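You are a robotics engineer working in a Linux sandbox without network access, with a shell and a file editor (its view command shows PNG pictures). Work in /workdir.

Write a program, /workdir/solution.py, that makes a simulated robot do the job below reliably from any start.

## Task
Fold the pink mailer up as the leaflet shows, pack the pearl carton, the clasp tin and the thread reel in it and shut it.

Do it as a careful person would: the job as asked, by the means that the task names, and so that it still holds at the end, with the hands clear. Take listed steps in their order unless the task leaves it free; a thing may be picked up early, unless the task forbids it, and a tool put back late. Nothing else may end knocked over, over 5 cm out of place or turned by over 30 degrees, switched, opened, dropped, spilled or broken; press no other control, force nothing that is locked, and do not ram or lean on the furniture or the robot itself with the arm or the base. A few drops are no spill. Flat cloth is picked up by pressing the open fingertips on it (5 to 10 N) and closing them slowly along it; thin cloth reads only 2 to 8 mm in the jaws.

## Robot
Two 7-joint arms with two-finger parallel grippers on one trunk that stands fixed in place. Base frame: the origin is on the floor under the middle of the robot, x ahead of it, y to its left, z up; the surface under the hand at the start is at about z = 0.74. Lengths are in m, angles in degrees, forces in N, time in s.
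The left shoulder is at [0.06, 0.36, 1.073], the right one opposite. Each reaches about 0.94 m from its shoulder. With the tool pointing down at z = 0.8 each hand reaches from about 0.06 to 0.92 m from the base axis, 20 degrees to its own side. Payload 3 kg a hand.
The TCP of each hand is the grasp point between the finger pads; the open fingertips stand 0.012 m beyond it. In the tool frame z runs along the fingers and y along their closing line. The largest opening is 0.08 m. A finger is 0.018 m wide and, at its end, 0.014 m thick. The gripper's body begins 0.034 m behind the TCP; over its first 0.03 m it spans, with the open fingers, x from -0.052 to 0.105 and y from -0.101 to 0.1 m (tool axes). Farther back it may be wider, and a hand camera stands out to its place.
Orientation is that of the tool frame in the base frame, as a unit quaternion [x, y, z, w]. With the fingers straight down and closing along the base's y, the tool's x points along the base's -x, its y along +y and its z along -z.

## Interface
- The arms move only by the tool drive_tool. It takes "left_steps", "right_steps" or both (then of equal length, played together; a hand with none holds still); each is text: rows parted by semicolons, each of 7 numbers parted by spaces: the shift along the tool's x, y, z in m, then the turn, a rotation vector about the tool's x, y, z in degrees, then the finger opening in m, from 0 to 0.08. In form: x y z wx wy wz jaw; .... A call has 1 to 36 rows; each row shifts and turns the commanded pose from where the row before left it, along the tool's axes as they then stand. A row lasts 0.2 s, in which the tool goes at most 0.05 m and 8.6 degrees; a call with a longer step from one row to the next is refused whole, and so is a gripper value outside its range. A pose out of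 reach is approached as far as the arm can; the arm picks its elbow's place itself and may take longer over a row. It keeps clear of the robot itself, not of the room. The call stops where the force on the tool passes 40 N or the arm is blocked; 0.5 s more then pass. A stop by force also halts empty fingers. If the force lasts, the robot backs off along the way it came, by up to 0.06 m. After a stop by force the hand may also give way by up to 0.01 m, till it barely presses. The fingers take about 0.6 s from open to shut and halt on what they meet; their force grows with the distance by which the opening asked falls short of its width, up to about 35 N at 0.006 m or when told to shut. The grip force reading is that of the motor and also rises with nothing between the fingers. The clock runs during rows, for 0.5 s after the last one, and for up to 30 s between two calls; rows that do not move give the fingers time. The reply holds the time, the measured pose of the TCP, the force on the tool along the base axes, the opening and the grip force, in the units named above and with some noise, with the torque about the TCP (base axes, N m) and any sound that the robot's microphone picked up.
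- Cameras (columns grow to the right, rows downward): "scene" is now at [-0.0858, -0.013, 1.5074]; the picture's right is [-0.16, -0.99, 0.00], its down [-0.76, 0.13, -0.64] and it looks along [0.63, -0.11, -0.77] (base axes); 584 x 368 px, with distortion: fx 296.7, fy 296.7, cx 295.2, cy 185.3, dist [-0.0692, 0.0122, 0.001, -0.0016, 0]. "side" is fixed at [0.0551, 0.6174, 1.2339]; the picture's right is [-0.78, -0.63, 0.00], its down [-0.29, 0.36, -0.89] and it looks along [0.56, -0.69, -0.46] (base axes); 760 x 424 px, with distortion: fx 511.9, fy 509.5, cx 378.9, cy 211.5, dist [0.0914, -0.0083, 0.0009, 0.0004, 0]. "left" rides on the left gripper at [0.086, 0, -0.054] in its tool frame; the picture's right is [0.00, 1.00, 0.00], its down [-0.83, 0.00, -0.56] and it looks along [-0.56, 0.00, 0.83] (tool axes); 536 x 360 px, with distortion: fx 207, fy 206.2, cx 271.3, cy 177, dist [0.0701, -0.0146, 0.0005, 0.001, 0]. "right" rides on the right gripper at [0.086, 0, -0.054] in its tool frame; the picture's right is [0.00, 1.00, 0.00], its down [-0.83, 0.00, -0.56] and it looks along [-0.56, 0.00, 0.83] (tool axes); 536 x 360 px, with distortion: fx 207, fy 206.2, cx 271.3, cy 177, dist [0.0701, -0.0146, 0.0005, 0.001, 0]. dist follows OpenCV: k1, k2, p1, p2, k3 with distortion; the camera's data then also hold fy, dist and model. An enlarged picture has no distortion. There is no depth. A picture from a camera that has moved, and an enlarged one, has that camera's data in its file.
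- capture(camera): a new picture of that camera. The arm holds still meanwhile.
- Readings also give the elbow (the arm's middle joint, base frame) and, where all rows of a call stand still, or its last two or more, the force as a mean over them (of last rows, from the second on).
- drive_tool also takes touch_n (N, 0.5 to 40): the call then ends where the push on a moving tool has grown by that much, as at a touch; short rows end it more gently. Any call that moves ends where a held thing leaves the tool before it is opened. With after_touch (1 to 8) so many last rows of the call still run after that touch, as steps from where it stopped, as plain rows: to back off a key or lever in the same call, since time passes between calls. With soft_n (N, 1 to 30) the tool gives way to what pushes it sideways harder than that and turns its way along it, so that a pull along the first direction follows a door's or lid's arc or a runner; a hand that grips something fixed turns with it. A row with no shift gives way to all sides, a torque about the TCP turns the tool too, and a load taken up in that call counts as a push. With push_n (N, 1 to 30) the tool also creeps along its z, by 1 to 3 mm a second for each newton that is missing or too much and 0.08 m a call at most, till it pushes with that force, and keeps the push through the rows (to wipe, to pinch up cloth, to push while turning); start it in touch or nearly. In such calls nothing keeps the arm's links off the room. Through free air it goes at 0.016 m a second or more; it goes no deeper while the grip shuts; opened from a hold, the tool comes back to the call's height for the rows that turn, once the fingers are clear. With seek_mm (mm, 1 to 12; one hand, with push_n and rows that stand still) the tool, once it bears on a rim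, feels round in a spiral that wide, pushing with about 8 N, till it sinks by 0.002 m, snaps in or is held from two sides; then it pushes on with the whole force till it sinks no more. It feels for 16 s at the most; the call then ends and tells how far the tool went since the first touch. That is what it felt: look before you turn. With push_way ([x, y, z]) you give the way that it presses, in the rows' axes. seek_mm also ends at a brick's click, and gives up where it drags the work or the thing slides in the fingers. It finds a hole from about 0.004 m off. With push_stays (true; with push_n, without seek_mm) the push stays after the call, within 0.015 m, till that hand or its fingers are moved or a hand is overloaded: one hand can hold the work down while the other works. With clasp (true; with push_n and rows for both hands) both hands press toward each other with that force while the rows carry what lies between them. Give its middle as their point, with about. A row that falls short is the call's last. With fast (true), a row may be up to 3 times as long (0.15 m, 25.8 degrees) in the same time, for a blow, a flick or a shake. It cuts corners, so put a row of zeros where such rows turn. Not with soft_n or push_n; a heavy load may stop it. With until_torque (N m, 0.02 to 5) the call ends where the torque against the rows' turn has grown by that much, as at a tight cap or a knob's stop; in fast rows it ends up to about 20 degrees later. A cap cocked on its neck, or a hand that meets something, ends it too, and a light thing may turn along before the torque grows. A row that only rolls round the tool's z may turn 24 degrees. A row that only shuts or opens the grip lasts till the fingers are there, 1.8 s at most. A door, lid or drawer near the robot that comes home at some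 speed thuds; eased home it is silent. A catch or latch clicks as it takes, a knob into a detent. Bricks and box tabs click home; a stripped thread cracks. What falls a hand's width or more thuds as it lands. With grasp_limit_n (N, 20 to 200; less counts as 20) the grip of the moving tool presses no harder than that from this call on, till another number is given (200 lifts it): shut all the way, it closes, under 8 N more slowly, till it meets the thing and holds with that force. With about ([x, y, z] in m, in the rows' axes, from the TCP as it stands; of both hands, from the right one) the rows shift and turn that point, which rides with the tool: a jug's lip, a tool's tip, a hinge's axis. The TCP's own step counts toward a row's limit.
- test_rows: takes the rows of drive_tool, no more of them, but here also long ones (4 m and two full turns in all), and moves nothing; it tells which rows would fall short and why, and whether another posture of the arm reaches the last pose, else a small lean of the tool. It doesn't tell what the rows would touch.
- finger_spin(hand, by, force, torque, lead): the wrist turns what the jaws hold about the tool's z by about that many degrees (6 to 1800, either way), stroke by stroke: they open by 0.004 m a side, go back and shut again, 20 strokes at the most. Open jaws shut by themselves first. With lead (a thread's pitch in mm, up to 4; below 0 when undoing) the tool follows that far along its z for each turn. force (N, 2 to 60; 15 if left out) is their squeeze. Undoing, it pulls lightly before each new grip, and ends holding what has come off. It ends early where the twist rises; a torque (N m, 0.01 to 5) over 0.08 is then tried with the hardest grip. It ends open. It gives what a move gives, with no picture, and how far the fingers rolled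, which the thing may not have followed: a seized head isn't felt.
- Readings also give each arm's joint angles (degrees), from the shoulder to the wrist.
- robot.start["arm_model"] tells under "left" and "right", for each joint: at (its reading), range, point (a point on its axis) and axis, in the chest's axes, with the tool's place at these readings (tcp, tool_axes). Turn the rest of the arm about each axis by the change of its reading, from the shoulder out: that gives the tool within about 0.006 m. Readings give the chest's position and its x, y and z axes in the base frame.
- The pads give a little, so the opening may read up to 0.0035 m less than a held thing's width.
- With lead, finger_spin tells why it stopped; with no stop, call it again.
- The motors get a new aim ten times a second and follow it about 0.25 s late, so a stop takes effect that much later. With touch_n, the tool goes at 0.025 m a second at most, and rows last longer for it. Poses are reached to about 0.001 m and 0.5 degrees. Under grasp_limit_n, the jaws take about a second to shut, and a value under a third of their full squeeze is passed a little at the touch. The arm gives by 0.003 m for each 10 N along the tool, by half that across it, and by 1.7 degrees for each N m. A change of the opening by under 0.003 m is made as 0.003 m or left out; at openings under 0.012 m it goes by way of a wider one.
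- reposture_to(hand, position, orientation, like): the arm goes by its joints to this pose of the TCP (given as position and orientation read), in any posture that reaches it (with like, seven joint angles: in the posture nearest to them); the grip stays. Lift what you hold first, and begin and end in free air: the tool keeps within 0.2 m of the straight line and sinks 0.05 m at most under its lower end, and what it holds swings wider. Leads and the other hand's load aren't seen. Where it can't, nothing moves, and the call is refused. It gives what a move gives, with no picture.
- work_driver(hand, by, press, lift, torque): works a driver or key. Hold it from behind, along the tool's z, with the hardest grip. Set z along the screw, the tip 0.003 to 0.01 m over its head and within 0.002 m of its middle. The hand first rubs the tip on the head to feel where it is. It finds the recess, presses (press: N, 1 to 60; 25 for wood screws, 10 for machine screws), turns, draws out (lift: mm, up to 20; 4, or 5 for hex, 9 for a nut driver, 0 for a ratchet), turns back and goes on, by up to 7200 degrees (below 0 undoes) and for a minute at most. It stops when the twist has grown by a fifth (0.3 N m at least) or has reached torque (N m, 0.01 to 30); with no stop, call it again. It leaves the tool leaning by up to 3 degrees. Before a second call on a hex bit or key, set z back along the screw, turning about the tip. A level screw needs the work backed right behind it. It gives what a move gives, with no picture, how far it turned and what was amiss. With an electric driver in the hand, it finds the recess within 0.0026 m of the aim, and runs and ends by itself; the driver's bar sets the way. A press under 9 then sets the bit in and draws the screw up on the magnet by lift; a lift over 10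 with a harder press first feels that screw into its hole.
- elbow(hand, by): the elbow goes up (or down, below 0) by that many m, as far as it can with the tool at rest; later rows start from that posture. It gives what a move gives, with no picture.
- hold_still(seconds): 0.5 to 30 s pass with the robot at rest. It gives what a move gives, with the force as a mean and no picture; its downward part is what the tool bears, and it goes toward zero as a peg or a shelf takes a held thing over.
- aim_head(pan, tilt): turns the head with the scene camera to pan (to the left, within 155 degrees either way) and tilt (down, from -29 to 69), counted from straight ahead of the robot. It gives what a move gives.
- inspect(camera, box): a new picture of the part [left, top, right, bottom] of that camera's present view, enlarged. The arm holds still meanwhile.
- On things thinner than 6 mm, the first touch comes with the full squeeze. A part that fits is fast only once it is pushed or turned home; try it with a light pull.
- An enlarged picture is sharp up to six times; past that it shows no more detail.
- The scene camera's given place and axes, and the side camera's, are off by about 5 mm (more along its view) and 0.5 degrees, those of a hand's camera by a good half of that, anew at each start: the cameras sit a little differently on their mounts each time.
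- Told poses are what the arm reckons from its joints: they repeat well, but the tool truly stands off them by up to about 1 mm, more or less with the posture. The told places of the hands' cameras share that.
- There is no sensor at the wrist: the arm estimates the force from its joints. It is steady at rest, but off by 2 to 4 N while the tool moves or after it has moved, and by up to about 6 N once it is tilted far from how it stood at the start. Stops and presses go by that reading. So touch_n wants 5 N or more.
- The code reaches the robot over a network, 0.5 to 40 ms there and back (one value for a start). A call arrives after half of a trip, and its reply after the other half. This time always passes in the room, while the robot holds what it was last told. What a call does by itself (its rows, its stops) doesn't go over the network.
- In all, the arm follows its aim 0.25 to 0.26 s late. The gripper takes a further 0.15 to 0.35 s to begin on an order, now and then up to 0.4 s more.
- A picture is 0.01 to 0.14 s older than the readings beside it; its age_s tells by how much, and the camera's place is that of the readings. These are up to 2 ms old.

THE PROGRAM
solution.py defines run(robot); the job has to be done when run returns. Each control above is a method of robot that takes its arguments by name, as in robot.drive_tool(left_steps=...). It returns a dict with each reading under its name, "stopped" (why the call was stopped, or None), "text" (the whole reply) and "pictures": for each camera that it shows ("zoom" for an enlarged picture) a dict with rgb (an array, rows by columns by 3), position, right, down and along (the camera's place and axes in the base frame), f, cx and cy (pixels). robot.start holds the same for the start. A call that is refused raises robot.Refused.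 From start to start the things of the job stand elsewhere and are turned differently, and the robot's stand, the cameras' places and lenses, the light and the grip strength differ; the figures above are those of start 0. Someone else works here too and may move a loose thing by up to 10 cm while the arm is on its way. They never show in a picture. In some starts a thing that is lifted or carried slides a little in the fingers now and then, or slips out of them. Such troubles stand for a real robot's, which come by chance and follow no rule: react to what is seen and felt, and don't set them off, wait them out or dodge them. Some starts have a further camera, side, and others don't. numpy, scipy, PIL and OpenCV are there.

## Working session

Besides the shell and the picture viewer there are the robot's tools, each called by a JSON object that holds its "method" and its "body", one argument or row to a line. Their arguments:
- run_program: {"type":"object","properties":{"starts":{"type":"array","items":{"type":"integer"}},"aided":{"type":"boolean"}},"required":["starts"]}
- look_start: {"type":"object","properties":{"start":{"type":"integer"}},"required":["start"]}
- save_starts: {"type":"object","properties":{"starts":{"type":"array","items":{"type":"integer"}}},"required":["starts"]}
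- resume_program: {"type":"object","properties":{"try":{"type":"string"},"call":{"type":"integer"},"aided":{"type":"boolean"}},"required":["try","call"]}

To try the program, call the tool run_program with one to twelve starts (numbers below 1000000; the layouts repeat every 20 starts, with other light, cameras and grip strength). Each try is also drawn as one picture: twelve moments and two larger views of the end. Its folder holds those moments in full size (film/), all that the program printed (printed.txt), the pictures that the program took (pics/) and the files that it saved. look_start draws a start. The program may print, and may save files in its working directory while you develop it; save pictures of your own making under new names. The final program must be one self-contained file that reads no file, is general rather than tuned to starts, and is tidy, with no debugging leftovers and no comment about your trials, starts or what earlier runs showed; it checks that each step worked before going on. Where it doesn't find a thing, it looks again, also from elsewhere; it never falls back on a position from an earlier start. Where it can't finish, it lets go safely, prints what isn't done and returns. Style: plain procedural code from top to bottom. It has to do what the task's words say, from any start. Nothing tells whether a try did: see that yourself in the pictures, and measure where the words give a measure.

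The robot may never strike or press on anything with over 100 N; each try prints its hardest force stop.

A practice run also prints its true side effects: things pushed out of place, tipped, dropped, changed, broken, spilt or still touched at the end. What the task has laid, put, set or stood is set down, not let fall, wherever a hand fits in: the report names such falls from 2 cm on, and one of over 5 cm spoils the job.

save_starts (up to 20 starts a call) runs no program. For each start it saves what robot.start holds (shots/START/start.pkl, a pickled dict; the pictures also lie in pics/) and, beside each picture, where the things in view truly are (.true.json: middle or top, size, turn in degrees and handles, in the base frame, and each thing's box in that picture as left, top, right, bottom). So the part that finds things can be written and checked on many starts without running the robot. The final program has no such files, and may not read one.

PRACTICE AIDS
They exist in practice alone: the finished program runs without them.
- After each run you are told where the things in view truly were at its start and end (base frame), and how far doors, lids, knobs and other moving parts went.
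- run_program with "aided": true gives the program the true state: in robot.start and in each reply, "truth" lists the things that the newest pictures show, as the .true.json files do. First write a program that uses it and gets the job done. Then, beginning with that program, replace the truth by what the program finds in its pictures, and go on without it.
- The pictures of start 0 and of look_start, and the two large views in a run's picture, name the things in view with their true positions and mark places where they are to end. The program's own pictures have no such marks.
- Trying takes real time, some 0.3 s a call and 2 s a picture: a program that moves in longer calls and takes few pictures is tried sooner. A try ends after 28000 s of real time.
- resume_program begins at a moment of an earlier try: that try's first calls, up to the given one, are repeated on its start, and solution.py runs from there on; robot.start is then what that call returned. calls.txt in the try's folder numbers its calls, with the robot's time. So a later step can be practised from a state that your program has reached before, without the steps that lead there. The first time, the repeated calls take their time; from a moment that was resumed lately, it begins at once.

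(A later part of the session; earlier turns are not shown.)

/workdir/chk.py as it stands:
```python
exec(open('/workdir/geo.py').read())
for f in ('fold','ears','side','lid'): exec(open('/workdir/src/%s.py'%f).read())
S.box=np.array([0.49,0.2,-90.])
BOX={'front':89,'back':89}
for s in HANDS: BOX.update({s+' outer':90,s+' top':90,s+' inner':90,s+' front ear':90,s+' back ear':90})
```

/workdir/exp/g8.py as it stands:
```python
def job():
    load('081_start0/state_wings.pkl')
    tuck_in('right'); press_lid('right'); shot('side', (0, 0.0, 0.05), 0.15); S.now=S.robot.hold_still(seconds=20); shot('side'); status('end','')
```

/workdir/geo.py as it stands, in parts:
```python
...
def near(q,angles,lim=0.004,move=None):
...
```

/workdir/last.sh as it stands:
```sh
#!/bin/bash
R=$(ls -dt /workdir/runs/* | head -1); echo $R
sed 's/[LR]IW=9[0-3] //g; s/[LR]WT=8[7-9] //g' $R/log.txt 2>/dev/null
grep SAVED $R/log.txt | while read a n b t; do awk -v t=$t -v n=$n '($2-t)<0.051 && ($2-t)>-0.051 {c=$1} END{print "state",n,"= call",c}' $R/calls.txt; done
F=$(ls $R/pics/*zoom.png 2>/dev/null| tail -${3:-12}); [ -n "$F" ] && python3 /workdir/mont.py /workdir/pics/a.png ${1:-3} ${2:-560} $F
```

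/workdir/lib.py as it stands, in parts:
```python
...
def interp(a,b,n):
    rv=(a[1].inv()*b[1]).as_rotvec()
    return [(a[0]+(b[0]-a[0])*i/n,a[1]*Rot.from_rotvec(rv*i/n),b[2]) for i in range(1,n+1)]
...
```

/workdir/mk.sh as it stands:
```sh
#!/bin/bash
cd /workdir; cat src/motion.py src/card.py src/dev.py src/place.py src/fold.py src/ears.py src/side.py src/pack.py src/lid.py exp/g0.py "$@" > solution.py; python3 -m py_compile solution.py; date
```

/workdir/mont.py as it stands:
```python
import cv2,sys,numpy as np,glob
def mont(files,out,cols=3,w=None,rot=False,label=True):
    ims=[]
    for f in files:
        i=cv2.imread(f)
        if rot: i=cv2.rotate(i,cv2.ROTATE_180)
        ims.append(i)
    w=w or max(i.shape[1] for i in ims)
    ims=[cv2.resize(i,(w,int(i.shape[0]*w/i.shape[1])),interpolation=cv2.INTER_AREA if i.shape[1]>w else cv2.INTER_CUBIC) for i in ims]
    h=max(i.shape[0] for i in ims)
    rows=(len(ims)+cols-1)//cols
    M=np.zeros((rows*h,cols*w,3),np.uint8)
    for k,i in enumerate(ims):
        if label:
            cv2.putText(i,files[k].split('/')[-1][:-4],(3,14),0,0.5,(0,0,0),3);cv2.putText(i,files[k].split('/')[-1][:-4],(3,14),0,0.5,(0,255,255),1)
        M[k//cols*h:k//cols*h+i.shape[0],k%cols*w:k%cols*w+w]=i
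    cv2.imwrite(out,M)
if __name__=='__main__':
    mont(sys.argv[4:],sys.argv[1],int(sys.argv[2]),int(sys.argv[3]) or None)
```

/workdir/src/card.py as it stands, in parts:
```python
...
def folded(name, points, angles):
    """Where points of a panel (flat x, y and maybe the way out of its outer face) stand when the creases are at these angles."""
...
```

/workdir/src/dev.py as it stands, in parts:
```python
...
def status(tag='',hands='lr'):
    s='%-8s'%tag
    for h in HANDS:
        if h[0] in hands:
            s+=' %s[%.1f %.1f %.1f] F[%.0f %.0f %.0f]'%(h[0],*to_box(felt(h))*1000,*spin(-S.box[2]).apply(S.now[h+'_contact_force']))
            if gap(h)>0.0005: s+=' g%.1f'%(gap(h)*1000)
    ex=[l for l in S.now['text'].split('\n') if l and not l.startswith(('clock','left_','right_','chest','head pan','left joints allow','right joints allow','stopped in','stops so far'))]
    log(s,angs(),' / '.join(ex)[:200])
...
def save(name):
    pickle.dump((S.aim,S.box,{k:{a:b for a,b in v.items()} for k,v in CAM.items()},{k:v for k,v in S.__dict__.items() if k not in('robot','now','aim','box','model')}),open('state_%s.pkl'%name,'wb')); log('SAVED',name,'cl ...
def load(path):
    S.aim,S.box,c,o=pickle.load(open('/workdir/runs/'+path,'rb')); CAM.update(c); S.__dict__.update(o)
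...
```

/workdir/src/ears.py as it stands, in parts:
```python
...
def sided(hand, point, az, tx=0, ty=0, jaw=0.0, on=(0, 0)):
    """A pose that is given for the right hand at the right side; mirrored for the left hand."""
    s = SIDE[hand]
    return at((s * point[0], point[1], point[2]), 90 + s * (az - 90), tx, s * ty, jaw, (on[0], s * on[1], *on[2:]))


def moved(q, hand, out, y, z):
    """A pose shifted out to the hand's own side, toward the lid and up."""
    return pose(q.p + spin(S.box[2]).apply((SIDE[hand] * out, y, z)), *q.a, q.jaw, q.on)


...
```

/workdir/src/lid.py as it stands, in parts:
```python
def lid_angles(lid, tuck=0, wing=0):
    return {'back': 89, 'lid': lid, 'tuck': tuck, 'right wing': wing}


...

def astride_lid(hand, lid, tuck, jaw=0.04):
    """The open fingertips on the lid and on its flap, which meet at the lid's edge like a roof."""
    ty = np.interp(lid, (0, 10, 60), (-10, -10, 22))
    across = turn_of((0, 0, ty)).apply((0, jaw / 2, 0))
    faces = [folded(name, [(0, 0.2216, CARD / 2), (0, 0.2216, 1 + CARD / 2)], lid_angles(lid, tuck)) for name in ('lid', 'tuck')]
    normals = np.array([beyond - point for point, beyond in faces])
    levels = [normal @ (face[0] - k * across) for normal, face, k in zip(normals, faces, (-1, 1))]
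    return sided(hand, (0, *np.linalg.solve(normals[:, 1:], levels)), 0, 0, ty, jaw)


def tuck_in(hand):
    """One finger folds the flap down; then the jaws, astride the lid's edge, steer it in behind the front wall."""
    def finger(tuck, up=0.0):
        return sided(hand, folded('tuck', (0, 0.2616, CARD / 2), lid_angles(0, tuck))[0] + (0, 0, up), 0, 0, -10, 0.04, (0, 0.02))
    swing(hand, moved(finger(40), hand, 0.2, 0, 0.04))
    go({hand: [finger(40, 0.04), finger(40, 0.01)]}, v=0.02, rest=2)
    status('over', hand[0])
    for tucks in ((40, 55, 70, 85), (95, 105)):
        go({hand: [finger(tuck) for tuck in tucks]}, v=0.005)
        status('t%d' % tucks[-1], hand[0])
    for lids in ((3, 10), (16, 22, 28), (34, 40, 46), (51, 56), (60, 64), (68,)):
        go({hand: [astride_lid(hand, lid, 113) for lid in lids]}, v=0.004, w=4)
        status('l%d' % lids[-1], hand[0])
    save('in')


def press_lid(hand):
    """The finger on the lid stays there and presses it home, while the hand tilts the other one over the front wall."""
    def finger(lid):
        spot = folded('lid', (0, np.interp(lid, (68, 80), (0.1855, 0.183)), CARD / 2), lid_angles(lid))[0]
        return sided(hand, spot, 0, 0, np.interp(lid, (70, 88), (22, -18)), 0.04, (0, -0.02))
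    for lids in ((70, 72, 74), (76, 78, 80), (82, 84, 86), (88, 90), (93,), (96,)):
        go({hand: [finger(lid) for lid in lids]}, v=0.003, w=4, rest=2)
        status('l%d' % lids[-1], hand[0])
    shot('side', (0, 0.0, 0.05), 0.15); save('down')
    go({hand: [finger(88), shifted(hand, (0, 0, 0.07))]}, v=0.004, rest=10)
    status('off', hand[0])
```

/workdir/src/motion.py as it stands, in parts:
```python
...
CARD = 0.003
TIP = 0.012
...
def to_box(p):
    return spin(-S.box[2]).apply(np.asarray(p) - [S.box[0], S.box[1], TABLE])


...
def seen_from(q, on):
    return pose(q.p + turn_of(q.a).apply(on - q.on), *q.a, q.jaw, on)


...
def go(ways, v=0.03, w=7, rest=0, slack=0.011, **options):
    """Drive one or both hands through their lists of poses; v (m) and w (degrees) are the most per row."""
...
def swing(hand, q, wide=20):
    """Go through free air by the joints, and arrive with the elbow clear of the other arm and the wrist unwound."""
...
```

{"method": "resume_program", "body": {
  "try": "081_start0",
  "call": 268,
  "aided": true
}}

```text
start 0: the program ran to its end; ended at 695 s after 7 calls; force stops 0; side effects: mailer flap is still touched; picture: runs/082_start0/film.png
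truly, at the start (base frame, m): pink mailer middle [0.509, 0.07, 0.741], turned -86.0 degrees; pearl carton middle [0.628, -0.228, 0.759], turned -80.0 degrees; pink mailer inside top [0.513, 0.07, 0.743], turned -86.0 degrees; clasp tin middle [0.549, -0.242, 0.758], turned -84.0 degrees; thread reel middle [0.469, -0.242, 0.758], turned -84.0 degrees; beige project board middle [0.549, -0.237, 0.745], turned -84.0 degrees; pink mailer right inner wall middle [0.522, -0.119, 0.741], turned to 0.0 degrees (shut 90.0, open 0.0); pink mailer back wall middle [0.595, 0.075, 0.741], turned to -0.0 degrees (shut 90.0, open 0.0); pink mailer left back ear middle [0.586, 0.184, 0.741], turned to 0.0 degrees (shut 90.0, open 0.0); pink mailer right wall top middle [0.52, -0.085, 0.741], turned to 0.0 degrees (shut 90.0, open 0.0); pink mailer left lid wing middle [0.672, 0.181, 0.741], turned to 0.0 degrees (shut 90.0, open 0.0); pink mailer left outer wall middle [0.501, 0.189, 0.741], turned to -0.0 degrees (shut 90.0, open 0.0); pink mailer lid middle [0.678, 0.081, 0.741], turned to -0.0 degrees (shut 90.0, open 0.0); teal t-shirt middle [0.706, -0.462, 0.776], its own corners (two of the hem, then the upper outer ends) [[0.71, -0.541, 0.745], [0.702, -0.469, 0.745], [0.804, -0.412, 0.745], [0.629, -0.516, 0.745]], the middle of its top edge [0.729, -0.378, 0.749], 20% lying open; pink mailer left wall top middle [0.499, 0.224, 0.741], turned to 0.0 degrees (shut 90.0, open 0.0); pink mailer right front ear middle [0.433, -0.045, 0.741], turned to -0.0 degrees (shut 90.0, open 0.0)
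truly, at the end (base frame, m): pink mailer middle [0.496, 0.2, 0.743], turned -90.0 degrees; pearl carton middle [0.496, 0.226, 0.753], turned -179.0 degrees; pink mailer inside top [0.5, 0.201, 0.744], turned -90.0 degrees; clasp tin middle [0.497, 0.173, 0.753], turned -83.0 degrees; thread reel middle [0.498, 0.231, 0.771], turned -83.0 degrees; pink mailer tuck flap middle [0.528, 0.201, 0.913], turned to 84.5 degrees (shut 90.0, open 0.0); pink mailer lid middle [0.554, 0.201, 0.857], turned to -0.3 degrees (shut 90.0, open 0.0); pink mailer right lid wing middle [0.531, 0.126, 0.858], turned to 95.7 degrees (shut 90.0, open 0.0); pink mailer left lid wing middle [0.53, 0.275, 0.858], turned to 98.0 degrees (shut 90.0, open 0.0); pink mailer left wall top middle [0.497, 0.286, 0.806], turned to 89.0 degrees (shut 90.0, open 0.0); pink mailer right wall top middle [0.498, 0.115, 0.806], turned to 86.8 degrees (shut 90.0, open 0.0); pink mailer back wall middle [0.551, 0.201, 0.773], turned to 89.5 degrees (shut 90.0, open 0.0); pink mailer left outer wall middle [0.496, 0.289, 0.774], turned to 89.6 degrees (shut 90.0, open 0.0); pink mailer left inner wall middle [0.496, 0.282, 0.775], turned to 90.3 degrees (shut 90.0, open 0.0); pink mailer right inner wall middle [0.497, 0.119, 0.775], turned to 92.5 degrees (shut 90.0, open 0.0); pink mailer front wall middle [0.442, 0.2, 0.775], turned to 89.4 degrees (shut 90.0, open 0.0)
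truly, parts that move: pink mailer right inner wall turns from 90 (shut) to 0 (open) degrees: 0 at the start, 0 to 92.5 on the way, 92.5 at the end; pink mailer back wall turns from 90 (shut) to 0 (open) degrees: -0 at the start, -0 to 89.7 on the way, 89.5 at the end; pink mailer left back ear turns from 90 (shut) to 0 (open) degrees: 0 at the start, 0 to 89.5 on the way, 89.5 at the end; pink mailer right wall top turns from 90 (shut) to 0 (open) degrees: 0 at the start, 0 to 88.2 on the way, 86.8 at the end; pink mailer left lid wing turns from 90 (shut) to 0 (open) degrees: 0 at the start, -0.8 to 163.8 on the way, 98 at the end; pink mailer left outer wall turns from 90 (shut) to 0 (open) degrees: -0 at the start, -0 to 89.6 on the way, 89.6 at the end; pink mailer lid turns from 90 (shut) to 0 (open) degrees: -0 at the start, -6.7 to -0 on the way, -0.3 at the end; pink mailer left wall top turns from 90 (shut) to 0 (open) degrees: 0 at the start, 0 to 89 on the way, 89 at the end
```

```bash
cd /workdir && ./last.sh
```

```text
/workdir/runs/082_start0
swing right [ -6.  25.  46. 104. -13.  66. -45.] err [ 0.1  0.1 -0.3]
over     r[0.1 32.5 211.5] F[-1 -1 -1] g39.5 BW=90 LLW=98 M(0 0 1 y0 t0) RLW=96 TF=42 
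t85      r[-0.3 18.1 178.3] F[1 -2 9] g39.7 BW=90 LLW=98 M(0 7 2 y0 t0) RLW=96 TF=81 
PROBE every row is in reach [ 24.  52.  37.  70. -23.  72. -30.]
TROUBLE the right hand fell short ['job:814', 'tuck_in:790', 'go:338', 'go:148']
abort    l[-165.9 18.3 155.0] F[-2 -3 -2] g55.5 r[-0.3 21.7 176.4] F[4 -1 30] g39.1 BW=90 LLW=98 M(0 7 3 y0 t1) RLW=96 TF=84 
J [-65, 32, 44, 126, 45, 70, -142] [24, 52, 37, 70, -23, 72, -30]
```

```bash
cd /workdir && python3 - <<'E'
s=open('src/lid.py').read()
a=s.index('def astride_lid'); b=s.index('def press_lid')
s=s[:a]+'''def tuck_in(hand):
    """One finger folds the flap down; then the jaws, astride the lid's edge, steer it in behind the front wall."""
    def finger(lid, tuck, jaw=0.04):
        outer = 0.012 * (tuck < 80)
        spot = folded('tuck', (0, 0.2585 + outer, CARD / 2), lid_angles(lid, tuck))[0]
        return sided(hand, spot, 0, 0, np.interp(lid, (20, 58), (-10, 22)), jaw, (0, jaw / 2 + outer))
    swing(hand, moved(finger(0, 40, 0.056), hand, 0.2, 0, 0.04))
    go({hand: [moved(finger(0, 40, 0.056), hand, 0, 0, up) for up in (0.04, 0.01)]}, v=0.02, rest=2)
    go({hand: [finger(0, tuck, 0.056) for tuck in (40, 53, 66, 79, 92, 103)]}, v=0.005)
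    status('t103', hand[0])
    go({hand: [finger(8 * f, 103 + 12 * f, 0.056 - 0.016 * f) for f in np.linspace(0, 1, 16)]})
    status('l8', hand[0])
    for lids in ((16, 22, 28), (34, 40, 46), (51, 56), (60, 64), (68,)):
        go({hand: [finger(lid, 117) for lid in lids]}, v=0.004, w=4)
        status('l%d' % lids[-1], hand[0])
    save('in')


'''+s[b:]
open('src/lid.py','w').write(s)
E
cat > /tmp/a.py <<'E'
exec(open('/workdir/chk.py').read())
np.set_printoptions(precision=0,suppress=True,linewidth=200)
hand='right'
def finger(lid, tuck, jaw=0.04):
        outer = 0.012 * (tuck < 80)
        spot = folded('tuck', (0, 0.2585 + outer, CARD / 2), lid_angles(lid, tuck))[0]
        return sided(hand, spot, 0, 0, np.interp(lid, (20, 58), (-10, 22)), jaw, (0, jaw / 2 + outer))
for L,T in ((0,103),(8,115),(22,117),(40,117),(56,117),(64,117),(68,117),(68,113)):
    q=finger(L,T); print(L,to_box(seen_from(q,np.array([0,-0.02,TIP])).p)*1000,near(q,dict(BOX,lid=L,tuck=T),0.012))
E
python3 /tmp/a.py; ./mk.sh exp/g8.py
```

```text
0 [  0.  60. 156.] Li:tip2,mid8 Tu:tip0,mid8 z187
8 [  0.  50. 143.] Li:tip3,mid9 Tu:tip0,mid10 z174
22 [  0.  31. 130.] Li:tip1,mid10 Tu:tip0,mid11 z164
40 [  0.  13. 117.] Li:tip-1,mid9 Tu:tip0,mid10 z149
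56 [  0.   0. 102.] Li:tip-1,mid9 Tu:tip0,mid10 z103
64 [-0. -3. 90.] Fr:tip6 Li:tip-3,mid8,body11 Tu:tip0,mid8,body11 z87
68 [-0. -3. 83.] Fr:tip3 Li:mid7,kn11,tip-5,body10 Tu:tip0,mid6,kn11,body10 z81
68 [-0. -6. 83.] Fr:tip1 Li:tip-5,mid7,body11 Tu:tip0,mid8,body11 z81
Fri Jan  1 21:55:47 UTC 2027
```

```bash
cd /workdir && python3 - <<'E'
s=open('src/lid.py').read()
s=s.replace("np.interp(lid, (20, 58), (-10, 22))","np.interp(lid, (20, 60), (-10, 26))").replace("(51, 56), (60, 64), (68,))","(51, 56), (60, 64))")
s=s.replace("np.interp(lid, (68, 80), (0.1855, 0.183))","np.interp(lid, (66, 78), (0.186, 0.183))").replace("np.interp(lid, (70, 88), (22, -18))","np.interp(lid, (66, 88), (26, -18))").replace("((70, 72, 74), (76","((67, 70, 72, 74), (76")
open('src/lid.py','w').write(s)
E
cat > /tmp/a.py <<'E'
exec(open('/workdir/chk.py').read())
np.set_printoptions(precision=0,suppress=True,linewidth=200)
hand='right'
def finger(lid, tuck, jaw=0.04):
        outer = 0.012 * (tuck < 80)
        spot = folded('tuck', (0, 0.2585 + outer, CARD / 2), lid_angles(lid, tuck))[0]
        return sided(hand, spot, 0, 0, np.interp(lid, (20, 60), (-10, 26)), jaw, (0, jaw / 2 + outer))
for L,T in ((56,117),(64,117)):
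    q=finger(L,T); print(L,to_box(seen_from(q,np.array([0,-0.02,TIP])).p)*1000,near(q,dict(BOX,lid=L,tuck=T),0.012))
def finger(lid):
        spot = folded('lid', (0, np.interp(lid, (66, 78), (0.186, 0.183)), CARD / 2), lid_angles(lid))[0]
        return sided(hand, spot, 0, 0, np.interp(lid, (66, 88), (26, -18)), 0.04, (0, -0.02))
for L,T in ((67,115),(70,112),(74,106),(78,102),(82,98)):
    q=finger(L); print(L,to_box(q.p)*1000,near(q,dict(BOX,lid=L,tuck=T),0.012))
E
python3 /tmp/a.py; ./mk.sh exp/g8.py
```

```text
56 [ -0.  -0. 103.] Li:tip-1,mid9 Tu:tip0,mid10 z100
64 [-0. -4. 93.] Fr:tip6 Li:tip-2,mid9,body12 Tu:tip0,mid9,body12 z81
67 [-0. -7. 94.] Fr:tip7 Li:tip0 Tu:tip2,mid10 z87
70 [-0. -8. 90.] Fr:tip9 Li:tip-0,mid9 Tu:tip2,mid8 z97
74 [-0. -9. 86.] Fr:tip11 Li:tip0,mid6 Tu:tip1,mid6 z110
78 [-0. -9. 81.] Li:tip0,mid10 Tu:tip0,mid10 z123
82 [ -0. -10.  76.] Li:tip-0 Tu:tip-0 z114
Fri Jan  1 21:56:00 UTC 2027
```

{"method": "resume_program", "body": {
  "try": "081_start0",
  "call": 268,
  "aided": true
}}

```text
start 0: the program ran to its end; ended at 744 s after 20 calls; force stops 0; side effects: none; picture: runs/083_start0/film.png
truly, at the start (base frame, m): pink mailer middle [0.509, 0.07, 0.741], turned -86.0 degrees; pearl carton middle [0.628, -0.228, 0.759], turned -80.0 degrees; pink mailer inside top [0.513, 0.07, 0.743], turned -86.0 degrees; clasp tin middle [0.549, -0.242, 0.758], turned -84.0 degrees; thread reel middle [0.469, -0.242, 0.758], turned -84.0 degrees; beige project board middle [0.549, -0.237, 0.745], turned -84.0 degrees; pink mailer right inner wall middle [0.522, -0.119, 0.741], turned to 0.0 degrees (shut 90.0, open 0.0); pink mailer back wall middle [0.595, 0.075, 0.741], turned to -0.0 degrees (shut 90.0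, open 0.0); pink mailer left back ear middle [0.586, 0.184, 0.741], turned to 0.0 degrees (shut 90.0, open 0.0); pink mailer right wall top middle [0.52, -0.085, 0.741], turned to 0.0 degrees (shut 90.0, open 0.0); pink mailer left lid wing middle [0.672, 0.181, 0.741], turned to 0.0 degrees (shut 90.0, open 0.0); pink mailer left outer wall middle [0.501, 0.189, 0.741], turned to -0.0 degrees (shut 90.0, open 0.0); pink mailer lid middle [0.678, 0.081, 0.741], turned to -0.0 degrees (shut 90.0, open 0.0); teal t-shirt middle [0.706, -0.462, 0.776], its own corners (two of the hem, then the upper outer ends) [[0.71, -0.541, 0.745], [0.702, -0.469, 0.745], [0.804, -0.412, 0.745], [0.629, -0.516, 0.745]], the middle of its top edge [0.729, -0.378, 0.749], 20% lying open; pink mailer left wall top middle [0.499, 0.224, 0.741], turned to 0.0 degrees (shut 90.0, open 0.0); pink mailer right front ear middle [0.433, -0.045, 0.741], turned to -0.0 degrees (shut 90.0, open 0.0)
truly, at the end (base frame, m): pink mailer middle [0.495, 0.202, 0.741], turned -90.0 degrees; pink mailer lid middle [0.496, 0.202, 0.802], turned to 91.5 degrees (shut 90.0, open 0.0); pink mailer front wall middle [0.441, 0.202, 0.773], turned to 89.3 degrees (shut 90.0, open 0.0); pink mailer tuck flap middle [0.444, 0.202, 0.772], turned to 88.1 degrees (shut 90.0, open 0.0); pink mailer right wall top middle [0.495, 0.116, 0.805], turned to 86.8 degrees (shut 90.0, open 0.0); pink mailer left wall top middle [0.495, 0.287, 0.805], turned to 89.0 degrees (shut 90.0, open 0.0); pink mailer right lid wing middle [0.496, 0.127, 0.779], turned to 95.6 degrees (shut 90.0, open 0.0); pink mailer left lid wing middle [0.497, 0.275, 0.779], turned to 97.8 degrees (shut 90.0, open 0.0); pink mailer right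 inner wall middle [0.495, 0.12, 0.774], turned to 92.6 degrees (shut 90.0, open 0.0); pink mailer right front ear middle [0.465, 0.116, 0.772], turned to 89.5 degrees (shut 90.0, open 0.0); pink mailer back wall middle [0.549, 0.201, 0.773], turned to 91.0 degrees (shut 90.0, open 0.0); pink mailer left inner wall middle [0.495, 0.283, 0.774], turned to 90.3 degrees (shut 90.0, open 0.0); pink mailer left front ear middle [0.465, 0.287, 0.772], turned to 89.5 degrees (shut 90.0, open 0.0); pink mailer right outer wall middle [0.495, 0.113, 0.773], turned to 89.6 degrees (shut 90.0, open 0.0); pink mailer left outer wall middle [0.495, 0.29, 0.773], turned to 89.6 degrees (shut 90.0, open 0.0)
truly, parts that move: pink mailer right inner wall turns from 90 (shut) to 0 (open) degrees: 0 at the start, 0 to 92.6 on the way, 92.6 at the end; pink mailer back wall turns from 90 (shut) to 0 (open) degrees: -0 at the start, -0 to 91.2 on the way, 91 at the end; pink mailer left back ear turns from 90 (shut) to 0 (open) degrees: 0 at the start, 0 to 0 on the way, 0 at the end; pink mailer right wall top turns from 90 (shut) to 0 (open) degrees: 0 at the start, 0 to 86.8 on the way, 86.8 at the end; pink mailer left lid wing turns from 90 (shut) to 0 (open) degrees: 0 at the start, 0 to 98 on the way, 97.8 at the end; pink mailer left outer wall turns from 90 (shut) to 0 (open) degrees: -0 at the start, -0 to 89.6 on the way, 89.6 at the end; pink mailer lid turns from 90 (shut) to 0 (open) degrees: -0 at the start, -1 to 91.5 on the way, 91.5 at the end; pink mailer left wall top turns from 90 (shut) to 0 (open) degrees: 0 at the start, 0 to 89 on the way, 89 at the end
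```

```bash
cd /workdir && ./last.sh
```

```text
/workdir/runs/083_start0
swing right [ -4.  26.  44. 101. -13.  68. -46.] err [-0.1 -0.2  0. ]
t103     r[-0.4 19.9 165.7] F[0 -2 6] g55.9 BW=90 L=3 LLW=98 M(0 0 1 y0 t0) RLW=96 TF=96 
l8       r[-0.2 9.8 151.5] F[0 -2 4] g40.9 BW=90 FW=89 L=10 LLW=98 M(0 1 1 y0 t0) RLW=96 TF=113 
l28      r[-0.6 -16.3 130.5] F[1 -1 4] g40.3 BW=91 FW=90 L=27 LLW=98 M(-1 5 1 y0 t0) RLW=96 TF=112 
l46      r[-0.1 -32.3 104.2] F[0 -2 4] g40.7 BW=91 FW=90 L=46 LLW=98 M(0 6 1 y0 t0) RLW=96 TF=112 
l56      r[0.0 -38.3 88.0] F[0 -1 4] g40.5 BW=91 FW=90 L=57 LLW=98 M(0 8 1 y0 t0) RLW=96 TF=108 
l64      r[-0.4 -39.8 76.4] F[-2 0 4] g40.1 BW=91 FW=89 L=66 LLW=98 M(-1 10 1 y0 t0) RLW=96 TF=105 
SAVED in clock 706.8
l74      r[0.0 -7.8 86.4] F[1 -1 4] g39.9 BW=91 FW=89 L=72 LLW=98 M(-1 8 1 y0 t0) RLW=96 TF=103 
l80      r[0.4 -8.7 78.9] F[1 -1 4] g39.7 BW=91 FW=89 L=78 LLW=98 M(-1 7 1 y0 t0) RLW=96 TF=100 
l86      r[-0.3 -9.2 72.6] F[1 -2 3] g39.7 BW=91 FW=89 L=85 LLW=98 M(-2 7 1 y0 t0) RLW=96 TF=94 
l90      r[0.2 -9.8 68.4] F[0 -0 4] g39.7 BW=91 FW=89 L=90 LLW=98 M(-1 6 1 y0 t0) RLW=96 TF=89 
l93      r[0.1 -9.5 66.6] F[3 -2 8] g39.3 BW=91 FW=89 L=92 LLW=98 M(-2 6 1 y0 t0) RLW=96 TF=88 
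l96      r[-0.1 -9.3 66.0] F[5 -3 14] g39.0 BW=91 FW=89 L=92 LLW=98 M(-2 6 1 y0 t0) RLW=96 TF=88 
SAVED down clock 716.6
off      r[0.3 -10.9 130.2] F[0 -1 0] g39.7 BW=91 FW=89 L=92 LLW=98 M(-2 6 1 y0 t0) RLW=96 TF=88 
end      BW=91 FW=89 L=92 LLW=98 M(-2 6 1 y0 t0) RLW=96 TF=88 
state in = call 276
state down = call 283
```

```bash
cd /workdir && ls -t exp | head -20; for f in g1 g2 g3 g4 g5 g6; do echo "--- $f"; cat exp/$f.py 2>/dev/null; done; grep -l place_blank exp/*; ls runs/041_start0; cat runs/041_start0/log.txt | cut -c1-160 | head
```

```text
g8.py
g7.py
g6.py
g5.py
g4.py
g3.py
g2.py
g1.py
h1.py
g0.py
f2.py
f1.py
e13.py
e14.py
e12.py
e11.py
e10.py
e9.py
e7.py
e8.py
--- g1
def job():
    load('041_start0/state_placed.pkl'); joints()
    raise_front_wall(); park('left'); find_blank()
    set_front_crease()
    g=take_front('right',76,0.036,25)
    slide_by_front(g,(S.edge+0.075,0.21,-90)); status('slid'); S.grip=g; save('slid')
    start_back_crease(g); save('started')
    raise_lid(); save('lid')
--- g2
def job():
    load('056_start0/state_slid.pkl'); g=S.grip
    fold_ear('left','front'); fold_ear('left','back'); save('ears')
    h='left'; start_side_wall(h,g); save('up')
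    def f(phi,az=-90): return touching(h,'right inner',(0.193,-0.005),{'right outer':90,'right top':min(phi,90),'right inner':max(0,phi-90)},az)
    go({h:[f(0,0),f(0,-45),f(0)]},v=0.01); status('turned')
    for phi in (30,60,75,90,100,110):
        go({h:f(phi)},v=0.005); status('p%d'%phi,'l')
    shot('side',(-0.05,0,0.05),0.15); shot('scene',(-0.05,0,0.05),0.15)
--- g3
def job():
    load('060_start0/state_ear1.pkl'); h='right'
    S.grip=g=brace('left')
    fold_ear('right','front',93); fold_ear('right','back',91); save('ears')
    raise_side_wall(h,lambda q,s: turned(q,(0,0.054,0),(-26*s,0,0)))
    roll_over(h); save('over'); shot('scene',(0.05,0,0.05),0.15)
    go({'left':on_front(g,94.5,0.04)},rest=3); go({'left':[shifted('left',(0,-0.01,0.06)),shifted('left',(-0.15,-0.03,0.08))]},v=0.015); status('left','r'); save('alone')
    q=seen_from(S.aim[h],np.array([0,0.04*SIDE[h],TIP]))
    go({h:[pose(q.p,*q.a,j,(0,j/2*SIDE[h])) for j in np.linspace(0.076,0.04,10)]},rest=3); status('j40','r')
    for z in (0.05,0.04,0.033):
        go({h:astride(h,z,0.04)},v=0.004); status('z%d'%(z*1000),'r')
    for js in ((0.037,0.034,0.031),(0.028,0.025,0.022),(0.019,0.016,0.013),(0.006,)):
        go({h:[astride(h,0.033,j) for j in js]},rest=4); status('j%d'%(js[-1]*1000),'r')
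    shot('side',(0.05,0,0.05),0.15); save('sq')
--- g4
def ast(hand,z,jaw,y=0.003,ty=0,az=-90,tx=0):
    return sided(hand,(0.09,y,z),az,tx,ty,jaw,(0,-jaw/2))
def gg(ways,**k):
    try: go(ways,**k)
    except Trouble as e:
        if 'left the tool' not in str(e): raise
        status('LEFT'); resync('left'); go({'left':S.held,**{h:(w[-1] if isinstance(w,list) else w) for h,w in ways.items()}},**k)
def job():
    load('066_start0/state_over.pkl'); h='right'; g=S.grip; hand='left'; S.held=S.aim['left']
    over = lambda y, z, jaw: on_front(g, 94.5, jaw, (0, y, z))
    q=seen_from(S.aim[h],np.array([0,0.04*SIDE[h],TIP]))
    go({h:[pose(q.p,*q.a,j,(0,j/2*SIDE[h])) for j in np.linspace(0.076,0.04,10)]},rest=3)
    gg({h:[ast(h,z,0.04) for z in (0.05,0.028)]},v=0.004); status('z28')
    gg({h:[ast(h,0.028,j) for j in (0.036,0.032,0.028,0.024,0.02)]}); status('j20')
    gg({h:[ast(h,0.03,0.017),ast(h,0.031,0.014)]}); status('j14')
    mid=lambda z,j: sided(h,(0.0845,0.003,z),-90,0,0,j)
    gg({h:mid(0.031,0.0095)},rest=4); status('j9'); save('j9')
    S.held=over(0.0003,0,0.008); go({hand:S.held},rest=4); status('loose'); save('loose')
    for z in (0.024,0.021,0.018,0.015):
        gg({h:mid(z,0.0095)},v=0.002,rest=2); status('z%d'%(z*1000))
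    save('down')
    go({h:mid(0.0151,0.03)},rest=4); status('open')
    gg({h:mid(0.09,0.03)},v=0.01,rest=4); status('up')
    shot('scene',(0.05,0,0.05),0.15)
--- g5
def ast(hand,z,jaw,y=0.003,ty=0,az=-90,tx=0):
    return sided(hand,(0.09,y,z),az,tx,ty,jaw,(0,-jaw/2))
def hold_front(hand):
    grip=SimpleNamespace(hand=hand,x=0.055,r=0.04,lean=20)
    swing(hand,on_front(grip,87,0.05,r=0.12))
    go({hand:on_front(grip,87,0.04,r=0.09)},v=0.01)
    go({hand:on_front(grip,87,0.04)},v=0.012)
    go({hand:on_front(grip,87)},rest=5); status('hold',hand[0])
    return grip
def job():
    load('068_start0/state_down.pkl'); h='right'; g=S.grip
    mid=lambda z,j: sided(h,(0.0845,0.003,z),-90,0,0,j)
    for z in (0.012,0.009):
        go({h:mid(z,0.0095)},v=0.002,rest=3,slack=0.02); status('z%d'%(z*1000))
    go({'left':on_front(g,94.5,0.04,(0,0.0003,0))},rest=3,slack=0.02); go({'left':[shifted('left',(0,-0.003,0.06)),shifted('left',(-0.15,-0.03,0.08))]},v=0.015); status('left','r')
    go({h:mid(0.0101,0.03)},rest=4,slack=0.02); go({h:mid(0.1,0.03)},v=0.008); status('up'); 
    shot('scene',(0.05,0,0.05),0.15); status('shot')
    find_blank(); save('one')
    S.grip=g=hold_front('right'); h='left'
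    fold_ear(h,'front',88); fold_ear(h,'back',86); save('ears')
    raise_side_wall(h,lambda q,s: turned(q,(0,0.054,0),(-26*s,0,0)))
    roll_over(h); save('over')
    q=seen_from(S.aim[h],np.array([0,0.04*SIDE[h],TIP]))
    go({h:[pose(q.p,*q.a,j,(0,j/2*SIDE[h])) for j in np.linspace(0.076,0.04,10)]},rest=3); status('j40')
    go({h:[ast(h,z,0.04) for z in (0.05,0.028)]},v=0.004); status('z28'); save('z28')
    shot('side',(-0.05,0,0.05),0.15)
--- g6
def job():
    load('070_start0/state_z28.pkl'); h='left'; g=S.grip
    go({'right':on_front(g,87,0.04,(0,0.0003,0))},rest=3); go({'right':[on_front(g,87,0.04,r=0.09),moved(on_front(g,87,0.04,r=0.1),'right',0.12,-0.02,0)]},v=0.015); status('left','l')
    mid=lambda z,j,ty=0: sided(h,(0.07,0.003,z),-90,0,ty,j)
    go({h:mid(0.024,0.04)},v=0.003); status('z24','l'); save('z24')
    for j in (0.03,0.024,0.018,0.014,0.0095,0.022,0.0095,0.022,0.0095,0.022,0.0095):
        go({h:mid(0.024,j)},rest=3); status('j%d'%(j*1000),'l')
    shot('side',(-0.05,0,0.05),0.15)
calls.txt
film
film.png
log.txt
pics
printed.txt
solution.py
state_placed.pkl
drag     l[-165.7 -35.3 2.2] F[-1 1 3] r[84.7 -121.1 2.0] F[1 1 7] M(-93 -114 2 y0 t0) 
drag     l[-69.7 84.4 2.1] F[-4 -4 6] r[174.5 -16.9 1.9] F[-0 2 7] M(-5 -5 2 y-3 t0) 
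[  0.4   0.2 -89. ]
SAVED placed clock 16.9
PROBE right short: row 1 (row 1: meets the robot's body; 0.02 m and 0.0d; no clear posture reaches the last pose from here; it does with the tool turned by [-10
TROUBLE right hand out of reach, approached as far as the arm can: row 5 (row 5: the arm would meet the robot's body; short by 0.012 m and 0.0 degrees) ['job:33
abort    l[40.1 19.7 2.7] F[-8 -6 19] g40.3 r[49.9 -137.8 10.9] F[-1 0 1] M(0 0 1 y0 t0) right hand out of reach, approached as far as the arm can: row 5 (row 5
```

```bash
cd /workdir && python3 - <<'E'
import json,glob,pickle,numpy as np
for s in range(20):
    st=pickle.load(open(f'shots/{s}/start.pkl','rb'))
    T={}
    for f in glob.glob(f'shots/{s}/pics/*.true.json'):
        j=json.load(open(f))
        for t in (j['things'] if isinstance(j,dict) else j): T[t['name']]=t
    o=[]
    for n,t in T.items():
        if n.startswith('pink mailer ') or n in('clasp tin',): continue
        c=t.get('centre') or t.get('top')
        o.append('%s(%.2f %.2f%s)'%(n.split()[-1][:7],c[0],c[1],' %d'%t['yaw'] if n in('pink mailer','beige project board') else ''))
    print(s,'S' if 'side' in st['pictures'] else '-',*sorted(o))
E
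```

```text
0 S board(0.55 -0.24 -84) carton(0.63 -0.23) mailer(0.51 0.07 -86) reel(0.47 -0.24) t-shirt(0.71 -0.46)
1 S basket(0.71 -0.47) carton(0.45 -0.36) mailer(0.50 0.12 -52) reel(0.45 -0.20) t-shirt(0.71 -0.46)
2 S board(0.56 -0.18 -87) carton(0.64 -0.18) mailer(0.60 0.19 -71) reel(0.48 -0.18)
3 S basket(0.71 -0.47) board(0.48 -0.23 -99) carton(0.56 -0.24) mailer(0.43 0.09 -133) reel(0.40 -0.21) t-shirt(0.71 -0.46)
4 S basket(0.71 -0.52) board(0.46 -0.24 -91) carton(0.54 -0.24) mailer(0.50 0.00 -48) reel(0.38 -0.24) t-shirt(0.71 -0.51)
5 S board(0.47 -0.28 175) carton(0.46 -0.35) mailer(0.52 0.21 138) reel(0.48 -0.20)
6 S carton(0.66 -0.17) mailer(0.51 0.20 -117) reel(0.50 -0.18) t-shirt(0.71 -0.41)
7 S basket(0.71 -0.41) board(0.46 -0.19 89) carton(0.38 -0.19) mailer(0.46 0.12 -69) reel(0.54 -0.20) t-shirt(0.71 -0.41)
8 S basket(0.81 -0.41) board(0.72 -0.17 -100) carton(0.80 -0.18) mailer(0.60 0.11 -17) reel(0.65 -0.15) t-shirt(0.81 -0.41)
9 S carton(0.62 -0.24) mailer(0.54 0.16 -38) reel(0.46 -0.22)
10 S carton(0.58 -0.19) mailer(0.58 0.21 10) reel(0.69 -0.08)
11 S basket(0.67 -0.41) board(0.57 -0.20 85) carton(0.49 -0.20) mailer(0.42 0.18 -59) reel(0.65 -0.21) t-shirt(0.66 -0.41)
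12 S board(0.63 -0.20 -88) carton(0.71 -0.20) mailer(0.64 0.11 7) reel(0.55 -0.20)
13 S basket(0.67 -0.52) board(0.36 -0.34 9) carton(0.34 -0.27) mailer(0.44 0.03 -141) reel(0.37 -0.42) t-shirt(0.66 -0.51)
14 S board(0.52 -0.27 -109) carton(0.60 -0.29) mailer(0.49 0.09 -107) reel(0.45 -0.24) t-shirt(0.71 -0.51)
15 S basket(0.67 -0.41) board(0.55 -0.12 134) carton(0.49 -0.18) mailer(0.46 0.23 8) reel(0.60 -0.07) t-shirt(0.66 -0.41)
16 S basket(0.71 -0.41) board(0.42 -0.24 -1) carton(0.42 -0.16) mailer(0.47 0.21 -165) reel(0.41 -0.32) t-shirt(0.71 -0.41)
17 S board(0.52 -0.24 19) carton(0.49 -0.17) mailer(0.60 0.08 -74) reel(0.54 -0.32)
18 S board(0.51 -0.25 -13) carton(0.53 -0.17) mailer(0.52 0.21 -89) reel(0.49 -0.33)
19 S board(0.52 -0.23 88) carton(0.43 -0.23) leaflet(0.89 0.04) mailer(0.48 0.09 -110) reel(0.59 -0.24)
```

```bash
cd /workdir && cat exp/f2.py | head -20; tail -12 runs/041_start0/solution.py; for r in 057 058 059 060; do echo -- $r; sed -n '/^def job/,$p' runs/${r}_start0/solution.py | head -12; done; python3 mont.py pics/b.png 4 480 $(for i in 1 3 6 8 10 11 13 15 16 19 5 12; do echo shots/$i/pics/000_scene.png; done)
```

```text
def job():
    S.box=true_box()
    travel({'left':at((-0.19,0,0.1),-90),'right':at((0.19,0,0.1),-90)})
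    for ang_,r,tx,ty,v in ((15,0.19,-15,15,0.006),(-15,0.19,-15,15,0.015),(15,0.12,-15,15,0.015),(-15,0.12,0,20,0.015),(15,0.19,0,20,0.015),(-15,0.19,-10,10,0.025)):
        S.box=true_box()
        def P(s,z,a): return at(spin(a).apply([s*r,0,z]),-90,tx,-s*ty,0.0,(-HALF if tx else 0,-s*0.012))
        B=lambda z,a=0:{'left':P(-1,z,a),'right':P(1,z,a)}
        travel(B(0.02)); go(B(0.007),v=0.006); go(B(0.0),v=0.003); status('down')
        go({'left':[P(-1,0.0,a) for a in np.linspace(0,ang_,4)[1:]],'right':[P(1,0.0,a) for a in np.linspace(0,ang_,4)[1:]]},v=v); status('turn %d'%ang_)
        go({h:shifted(h,(0,0,0.012)) for h in HANDS},v=0.005)
    log(turn_of(S.aim['left'].a).as_matrix().round(2).tolist())
        status('a%d' % A[-1])
    shot('side', (0, -0.05, 0.05), 0.25)
    go({'right': [arc(a) for a in range(120, 69, -10)] + [finger(0.04, 0.05), finger(0.05, 0.1)]}, v=0.012)
    unpress('left', by=0.08)
    status('done')
def find_blank():
    if 'pink mailer' not in truth(): shot('scene')
    S.box=true_box()
def job():
    S.edge=0.295
    place_blank(np.array([S.edge+0.085+0.045,0.16]),-90); log(S.box); save('placed')
    raise_front_wall(); save('front')
-- 057
def job():
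    load('056_start0/state_slid.pkl'); g=S.grip
    fold_ear('left','front'); fold_ear('left','back'); save('ears')
    h='left'; start_side_wall(h,g); save('up')
    def f(phi,az=-90): return touching(h,'right inner',(0.193,-0.005),{'right outer':90,'right top':min(phi,90),'right inner':max(0,phi-90)},az)
    go({h:[f(0,0),f(0,-45),f(0)]},v=0.01); status('turned')
    for phi in (30,60,75,90,100,110):
        go({h:f(phi)},v=0.005); status('p%d'%phi,'l')
    shot('side',(-0.05,0,0.05),0.15); shot('scene',(-0.05,0,0.05),0.15)
-- 058
def job():
    load('056_start0/state_slid.pkl'); g=S.grip
    global go
    g0=go
    def go(ways,**k):
        for h,w in ways.items():
            w=w if isinstance(w,list) else [w]
            for i,q in enumerate(w):
                g0({h:q},**{a:b for a,b in k.items() if a!='rest' or i==len(w)-1}); status('',h[0])
    fold_ear('left','back')
-- 059
def job():
    load('057_start0/state_up.pkl'); g=S.grip; h='left'
    def f(az): return touching(h,'right inner',(0.2,-0.005),{'right outer':90},az)
    go({h:[f(0),f(-45),f(-90),over(h,0,0)]},v=0.01)
    go({h:[over(h,0,j) for j in np.linspace(0.008,0.08,10)]},rest=3); status('open','l')
    go({h:[over(h,p) for p in range(15,91,15)]},v=0.005); status('p90','l')
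    leave_front(g); go({'right':shifted('right',(0.15,0,0.03))}); status('left','l')
    go({h:[over(h,90,j) for j in np.linspace(0.076,0.04,10)]},rest=3); status('j40','l')
    for z in (0.06,0.05,0.04,0.033):
        go({h:astride(h,z,0.04)},v=0.004); status('z%d'%(z*1000),'l')
    for js in ((0.037,0.034,0.031),(0.028,0.025,0.022),(0.019,0.016,0.013)):
        go({h:[astride(h,0.033,j) for j in js]},rest=3); status('j%d'%(js[-1]*1000),'l')
-- 060
def job():
    load('056_start0/state_slid.pkl'); g=S.grip; g.x=0.04
    fold_ear('left','back',74)
    leave_front(g); go({'right': shifted('right',(0.15,0,0.05))}); save('ear1')
    S.grip=g=brace('left'); save('brace'); shot('side',(-0.05,0,0.05),0.15)
    fold_ear('right','back',91); fold_ear('right','front',93); save('ears'); shot('side',(-0.05,0,0.05),0.15)
```

View /workdir/pics/b.png

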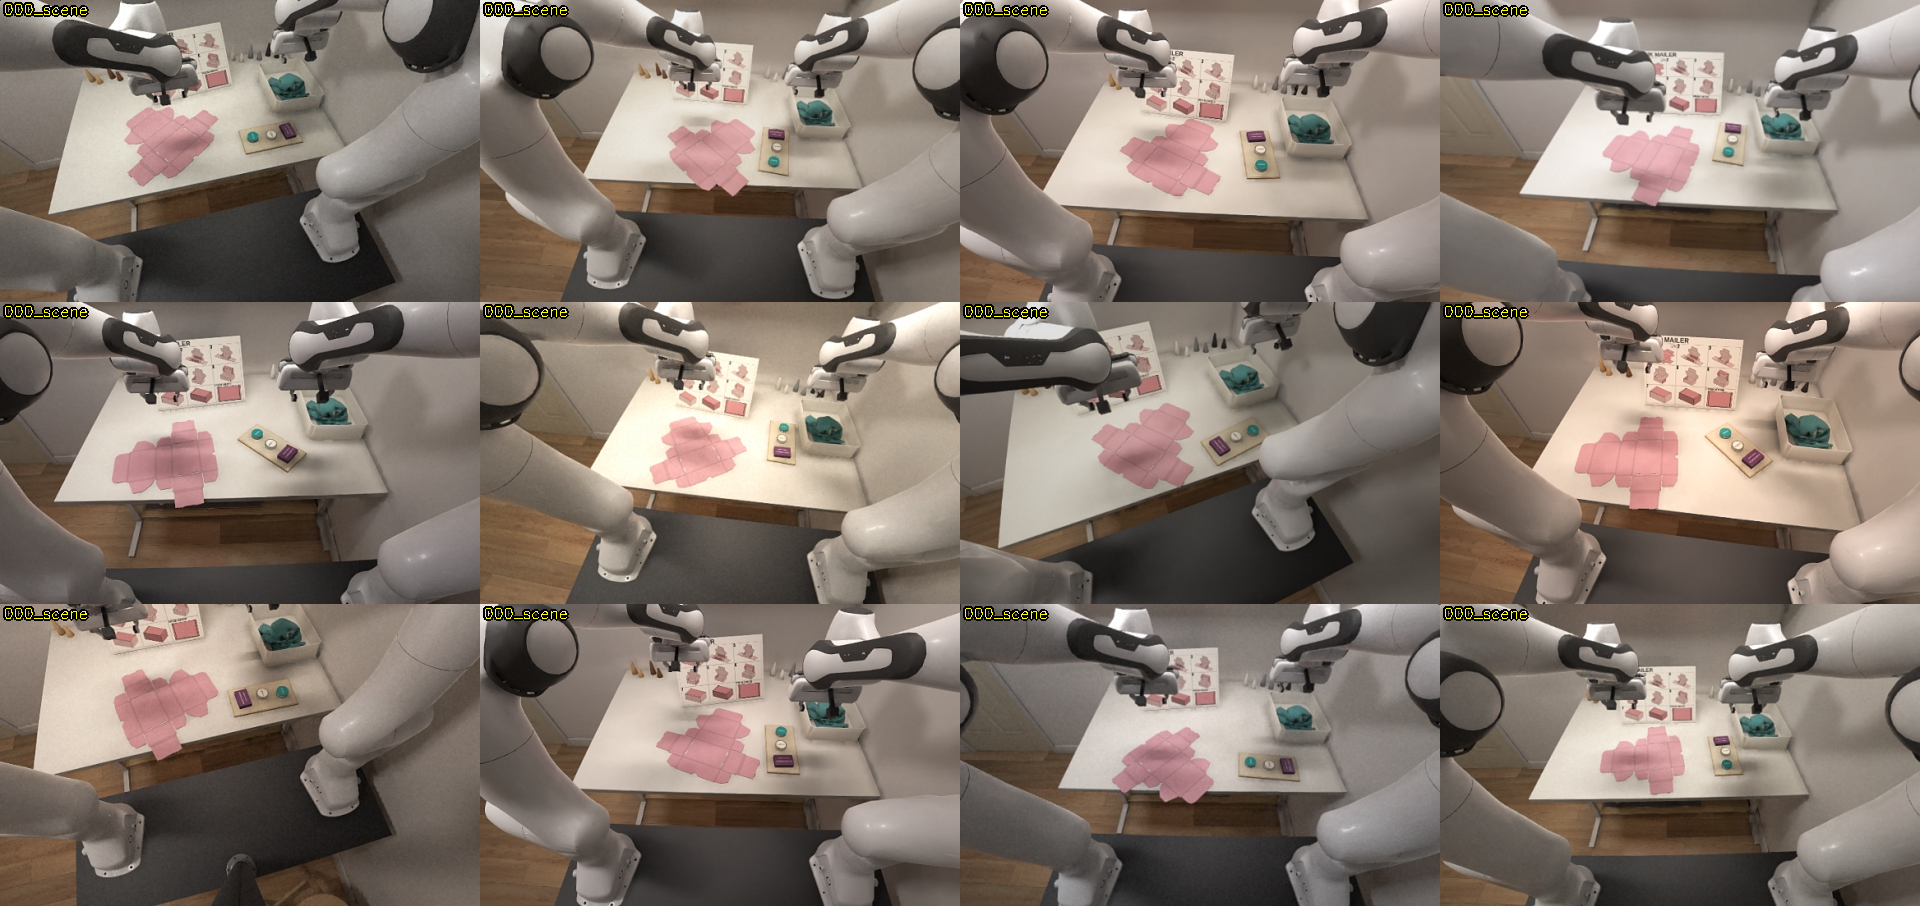

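```bash
cd /workdir && python3 - <<'E'
import json,pickle,numpy as np,glob
from PIL import Image
print(Image.open('runs/076_start0/pics/293_zoom.png').size, json.load(open('runs/076_start0/pics/293_zoom.json')))
print(Image.open('runs/076_start0/pics/310_zoom.png').size)
for s in (0,3,8,11,13,16,5,6):
    st=pickle.load(open(f'shots/{s}/start.pkl','rb')); p=st['pictures']['scene']
    print(s,p['rgb'].shape,round(p['f']),np.round(p['position'],3),st.get('head pan, tilt'),st['pictures']['right']['rgb'].shape,round(st['pictures']['right']['f']),np.round(st['left_position'],2),np.round(st['right_position'],2),np.round(st['chest position'],3))
print(p.keys())
T=json.load(open('shots/0/pics/000_scene.true.json')); T=T['things'] if isinstance(T,dict) else T
for t in T:
    if t['name'] in('pink mailer','pearl carton','thread reel','clasp tin'): print(t)
E
```

```text
(584, 372) {'position': [-0.0858, -0.0129, 1.5074], 'right': [-0.1641, -0.9864, 0.0], 'down': [-0.7556, 0.1257, -0.6428], 'along': [0.6341, -0.1055, -0.766], 'f': 1726.8, 'cx': 876.4, 'cy': 66.9, 'age_s': 0.019}
(760, 422)
0 (368, 584, 3) 297 [-0.086 -0.013  1.507] [-9.4, 50.0] (360, 536, 3) 207 [0.58 0.13 1.08] [ 0.45 -0.32  0.99] [-0.     0.     1.073]
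3 (368, 584, 3) 250 [-0.089  0.003  1.502] [2.0, 54.3] (360, 536, 3) 207 [0.61 0.13 0.99] [ 0.58 -0.32  1.  ] [-0.    -0.     1.073]
8 (368, 584, 3) 295 [-0.082  0.005  1.512] [3.6, 46.4] (360, 536, 3) 207 [0.5  0.19 1.04] [ 0.6  -0.32  1.01] [-0.     0.     1.073]
11 (368, 584, 3) 247 [-0.089  0.009  1.502] [7.2, 53.6] (360, 536, 3) 207 [0.52 0.21 1.06] [ 0.61 -0.33  1.01] [-0.     0.     1.073]
13 (368, 584, 3) 276 [-0.098 -0.026  1.497] [-21.1, 57.9] (360, 536, 3) 207 [0.41 0.05 1.06] [ 0.49 -0.48  1.05] [-0.    -0.     1.073]
16 (368, 584, 3) 277 [-0.108 -0.015  1.486] [-14.6, 67.9] (360, 536, 3) 207 [0.56 0.19 1.03] [ 0.61 -0.28  0.99] [ 0.    -0.     1.073]
5 (368, 584, 3) 261 [-0.086  0.     1.506] [0.1, 50.9] (360, 536, 3) 207 [0.52 0.19 1.05] [ 0.6  -0.32  1.05] [-0.     0.     1.073]
6 (368, 584, 3) 294 [-0.084  0.005  1.508] [3.6, 49.3] (360, 536, 3) 207 [0.62 0.24 1.  ] [ 0.58 -0.29  1.05] [-0.    -0.     1.073]
dict_keys(['position', 'right', 'down', 'along', 'f', 'cx', 'cy', 'fy', 'dist', 'model', 'age_s', 'rgb'])
{'name': 'pink mailer', 'centre': [0.509, 0.07, 0.741], 'size': [0.176, 0.108, 0.003], 'yaw': -86.0, 'tilt': 0, 'foot_top_z': [0.74, 0.743], 'box': [213, 183, 271, 219]}
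{'name': 'pearl carton', 'centre': [0.628, -0.228, 0.759], 'size': [0.075, 0.05, 0.018], 'yaw': -80.0, 'tilt': 0, 'foot_top_z': [0.75, 0.768], 'box': [312, 152, 336, 170]}
{'name': 'clasp tin', 'centre': [0.549, -0.242, 0.758], 'size': [0.049, 0.049, 0.017], 'yaw': -84.0, 'tilt': 0, 'foot_top_z': [0.75, 0.767], 'box': [326, 170, 341, 184]}
{'name': 'thread reel', 'centre': [0.469, -0.242, 0.758], 'size': [0.048, 0.048, 0.017], 'yaw': -84.0, 'tilt': 0, 'foot_top_z': [0.75, 0.767], 'box': [331, 188, 347, 203]}
```

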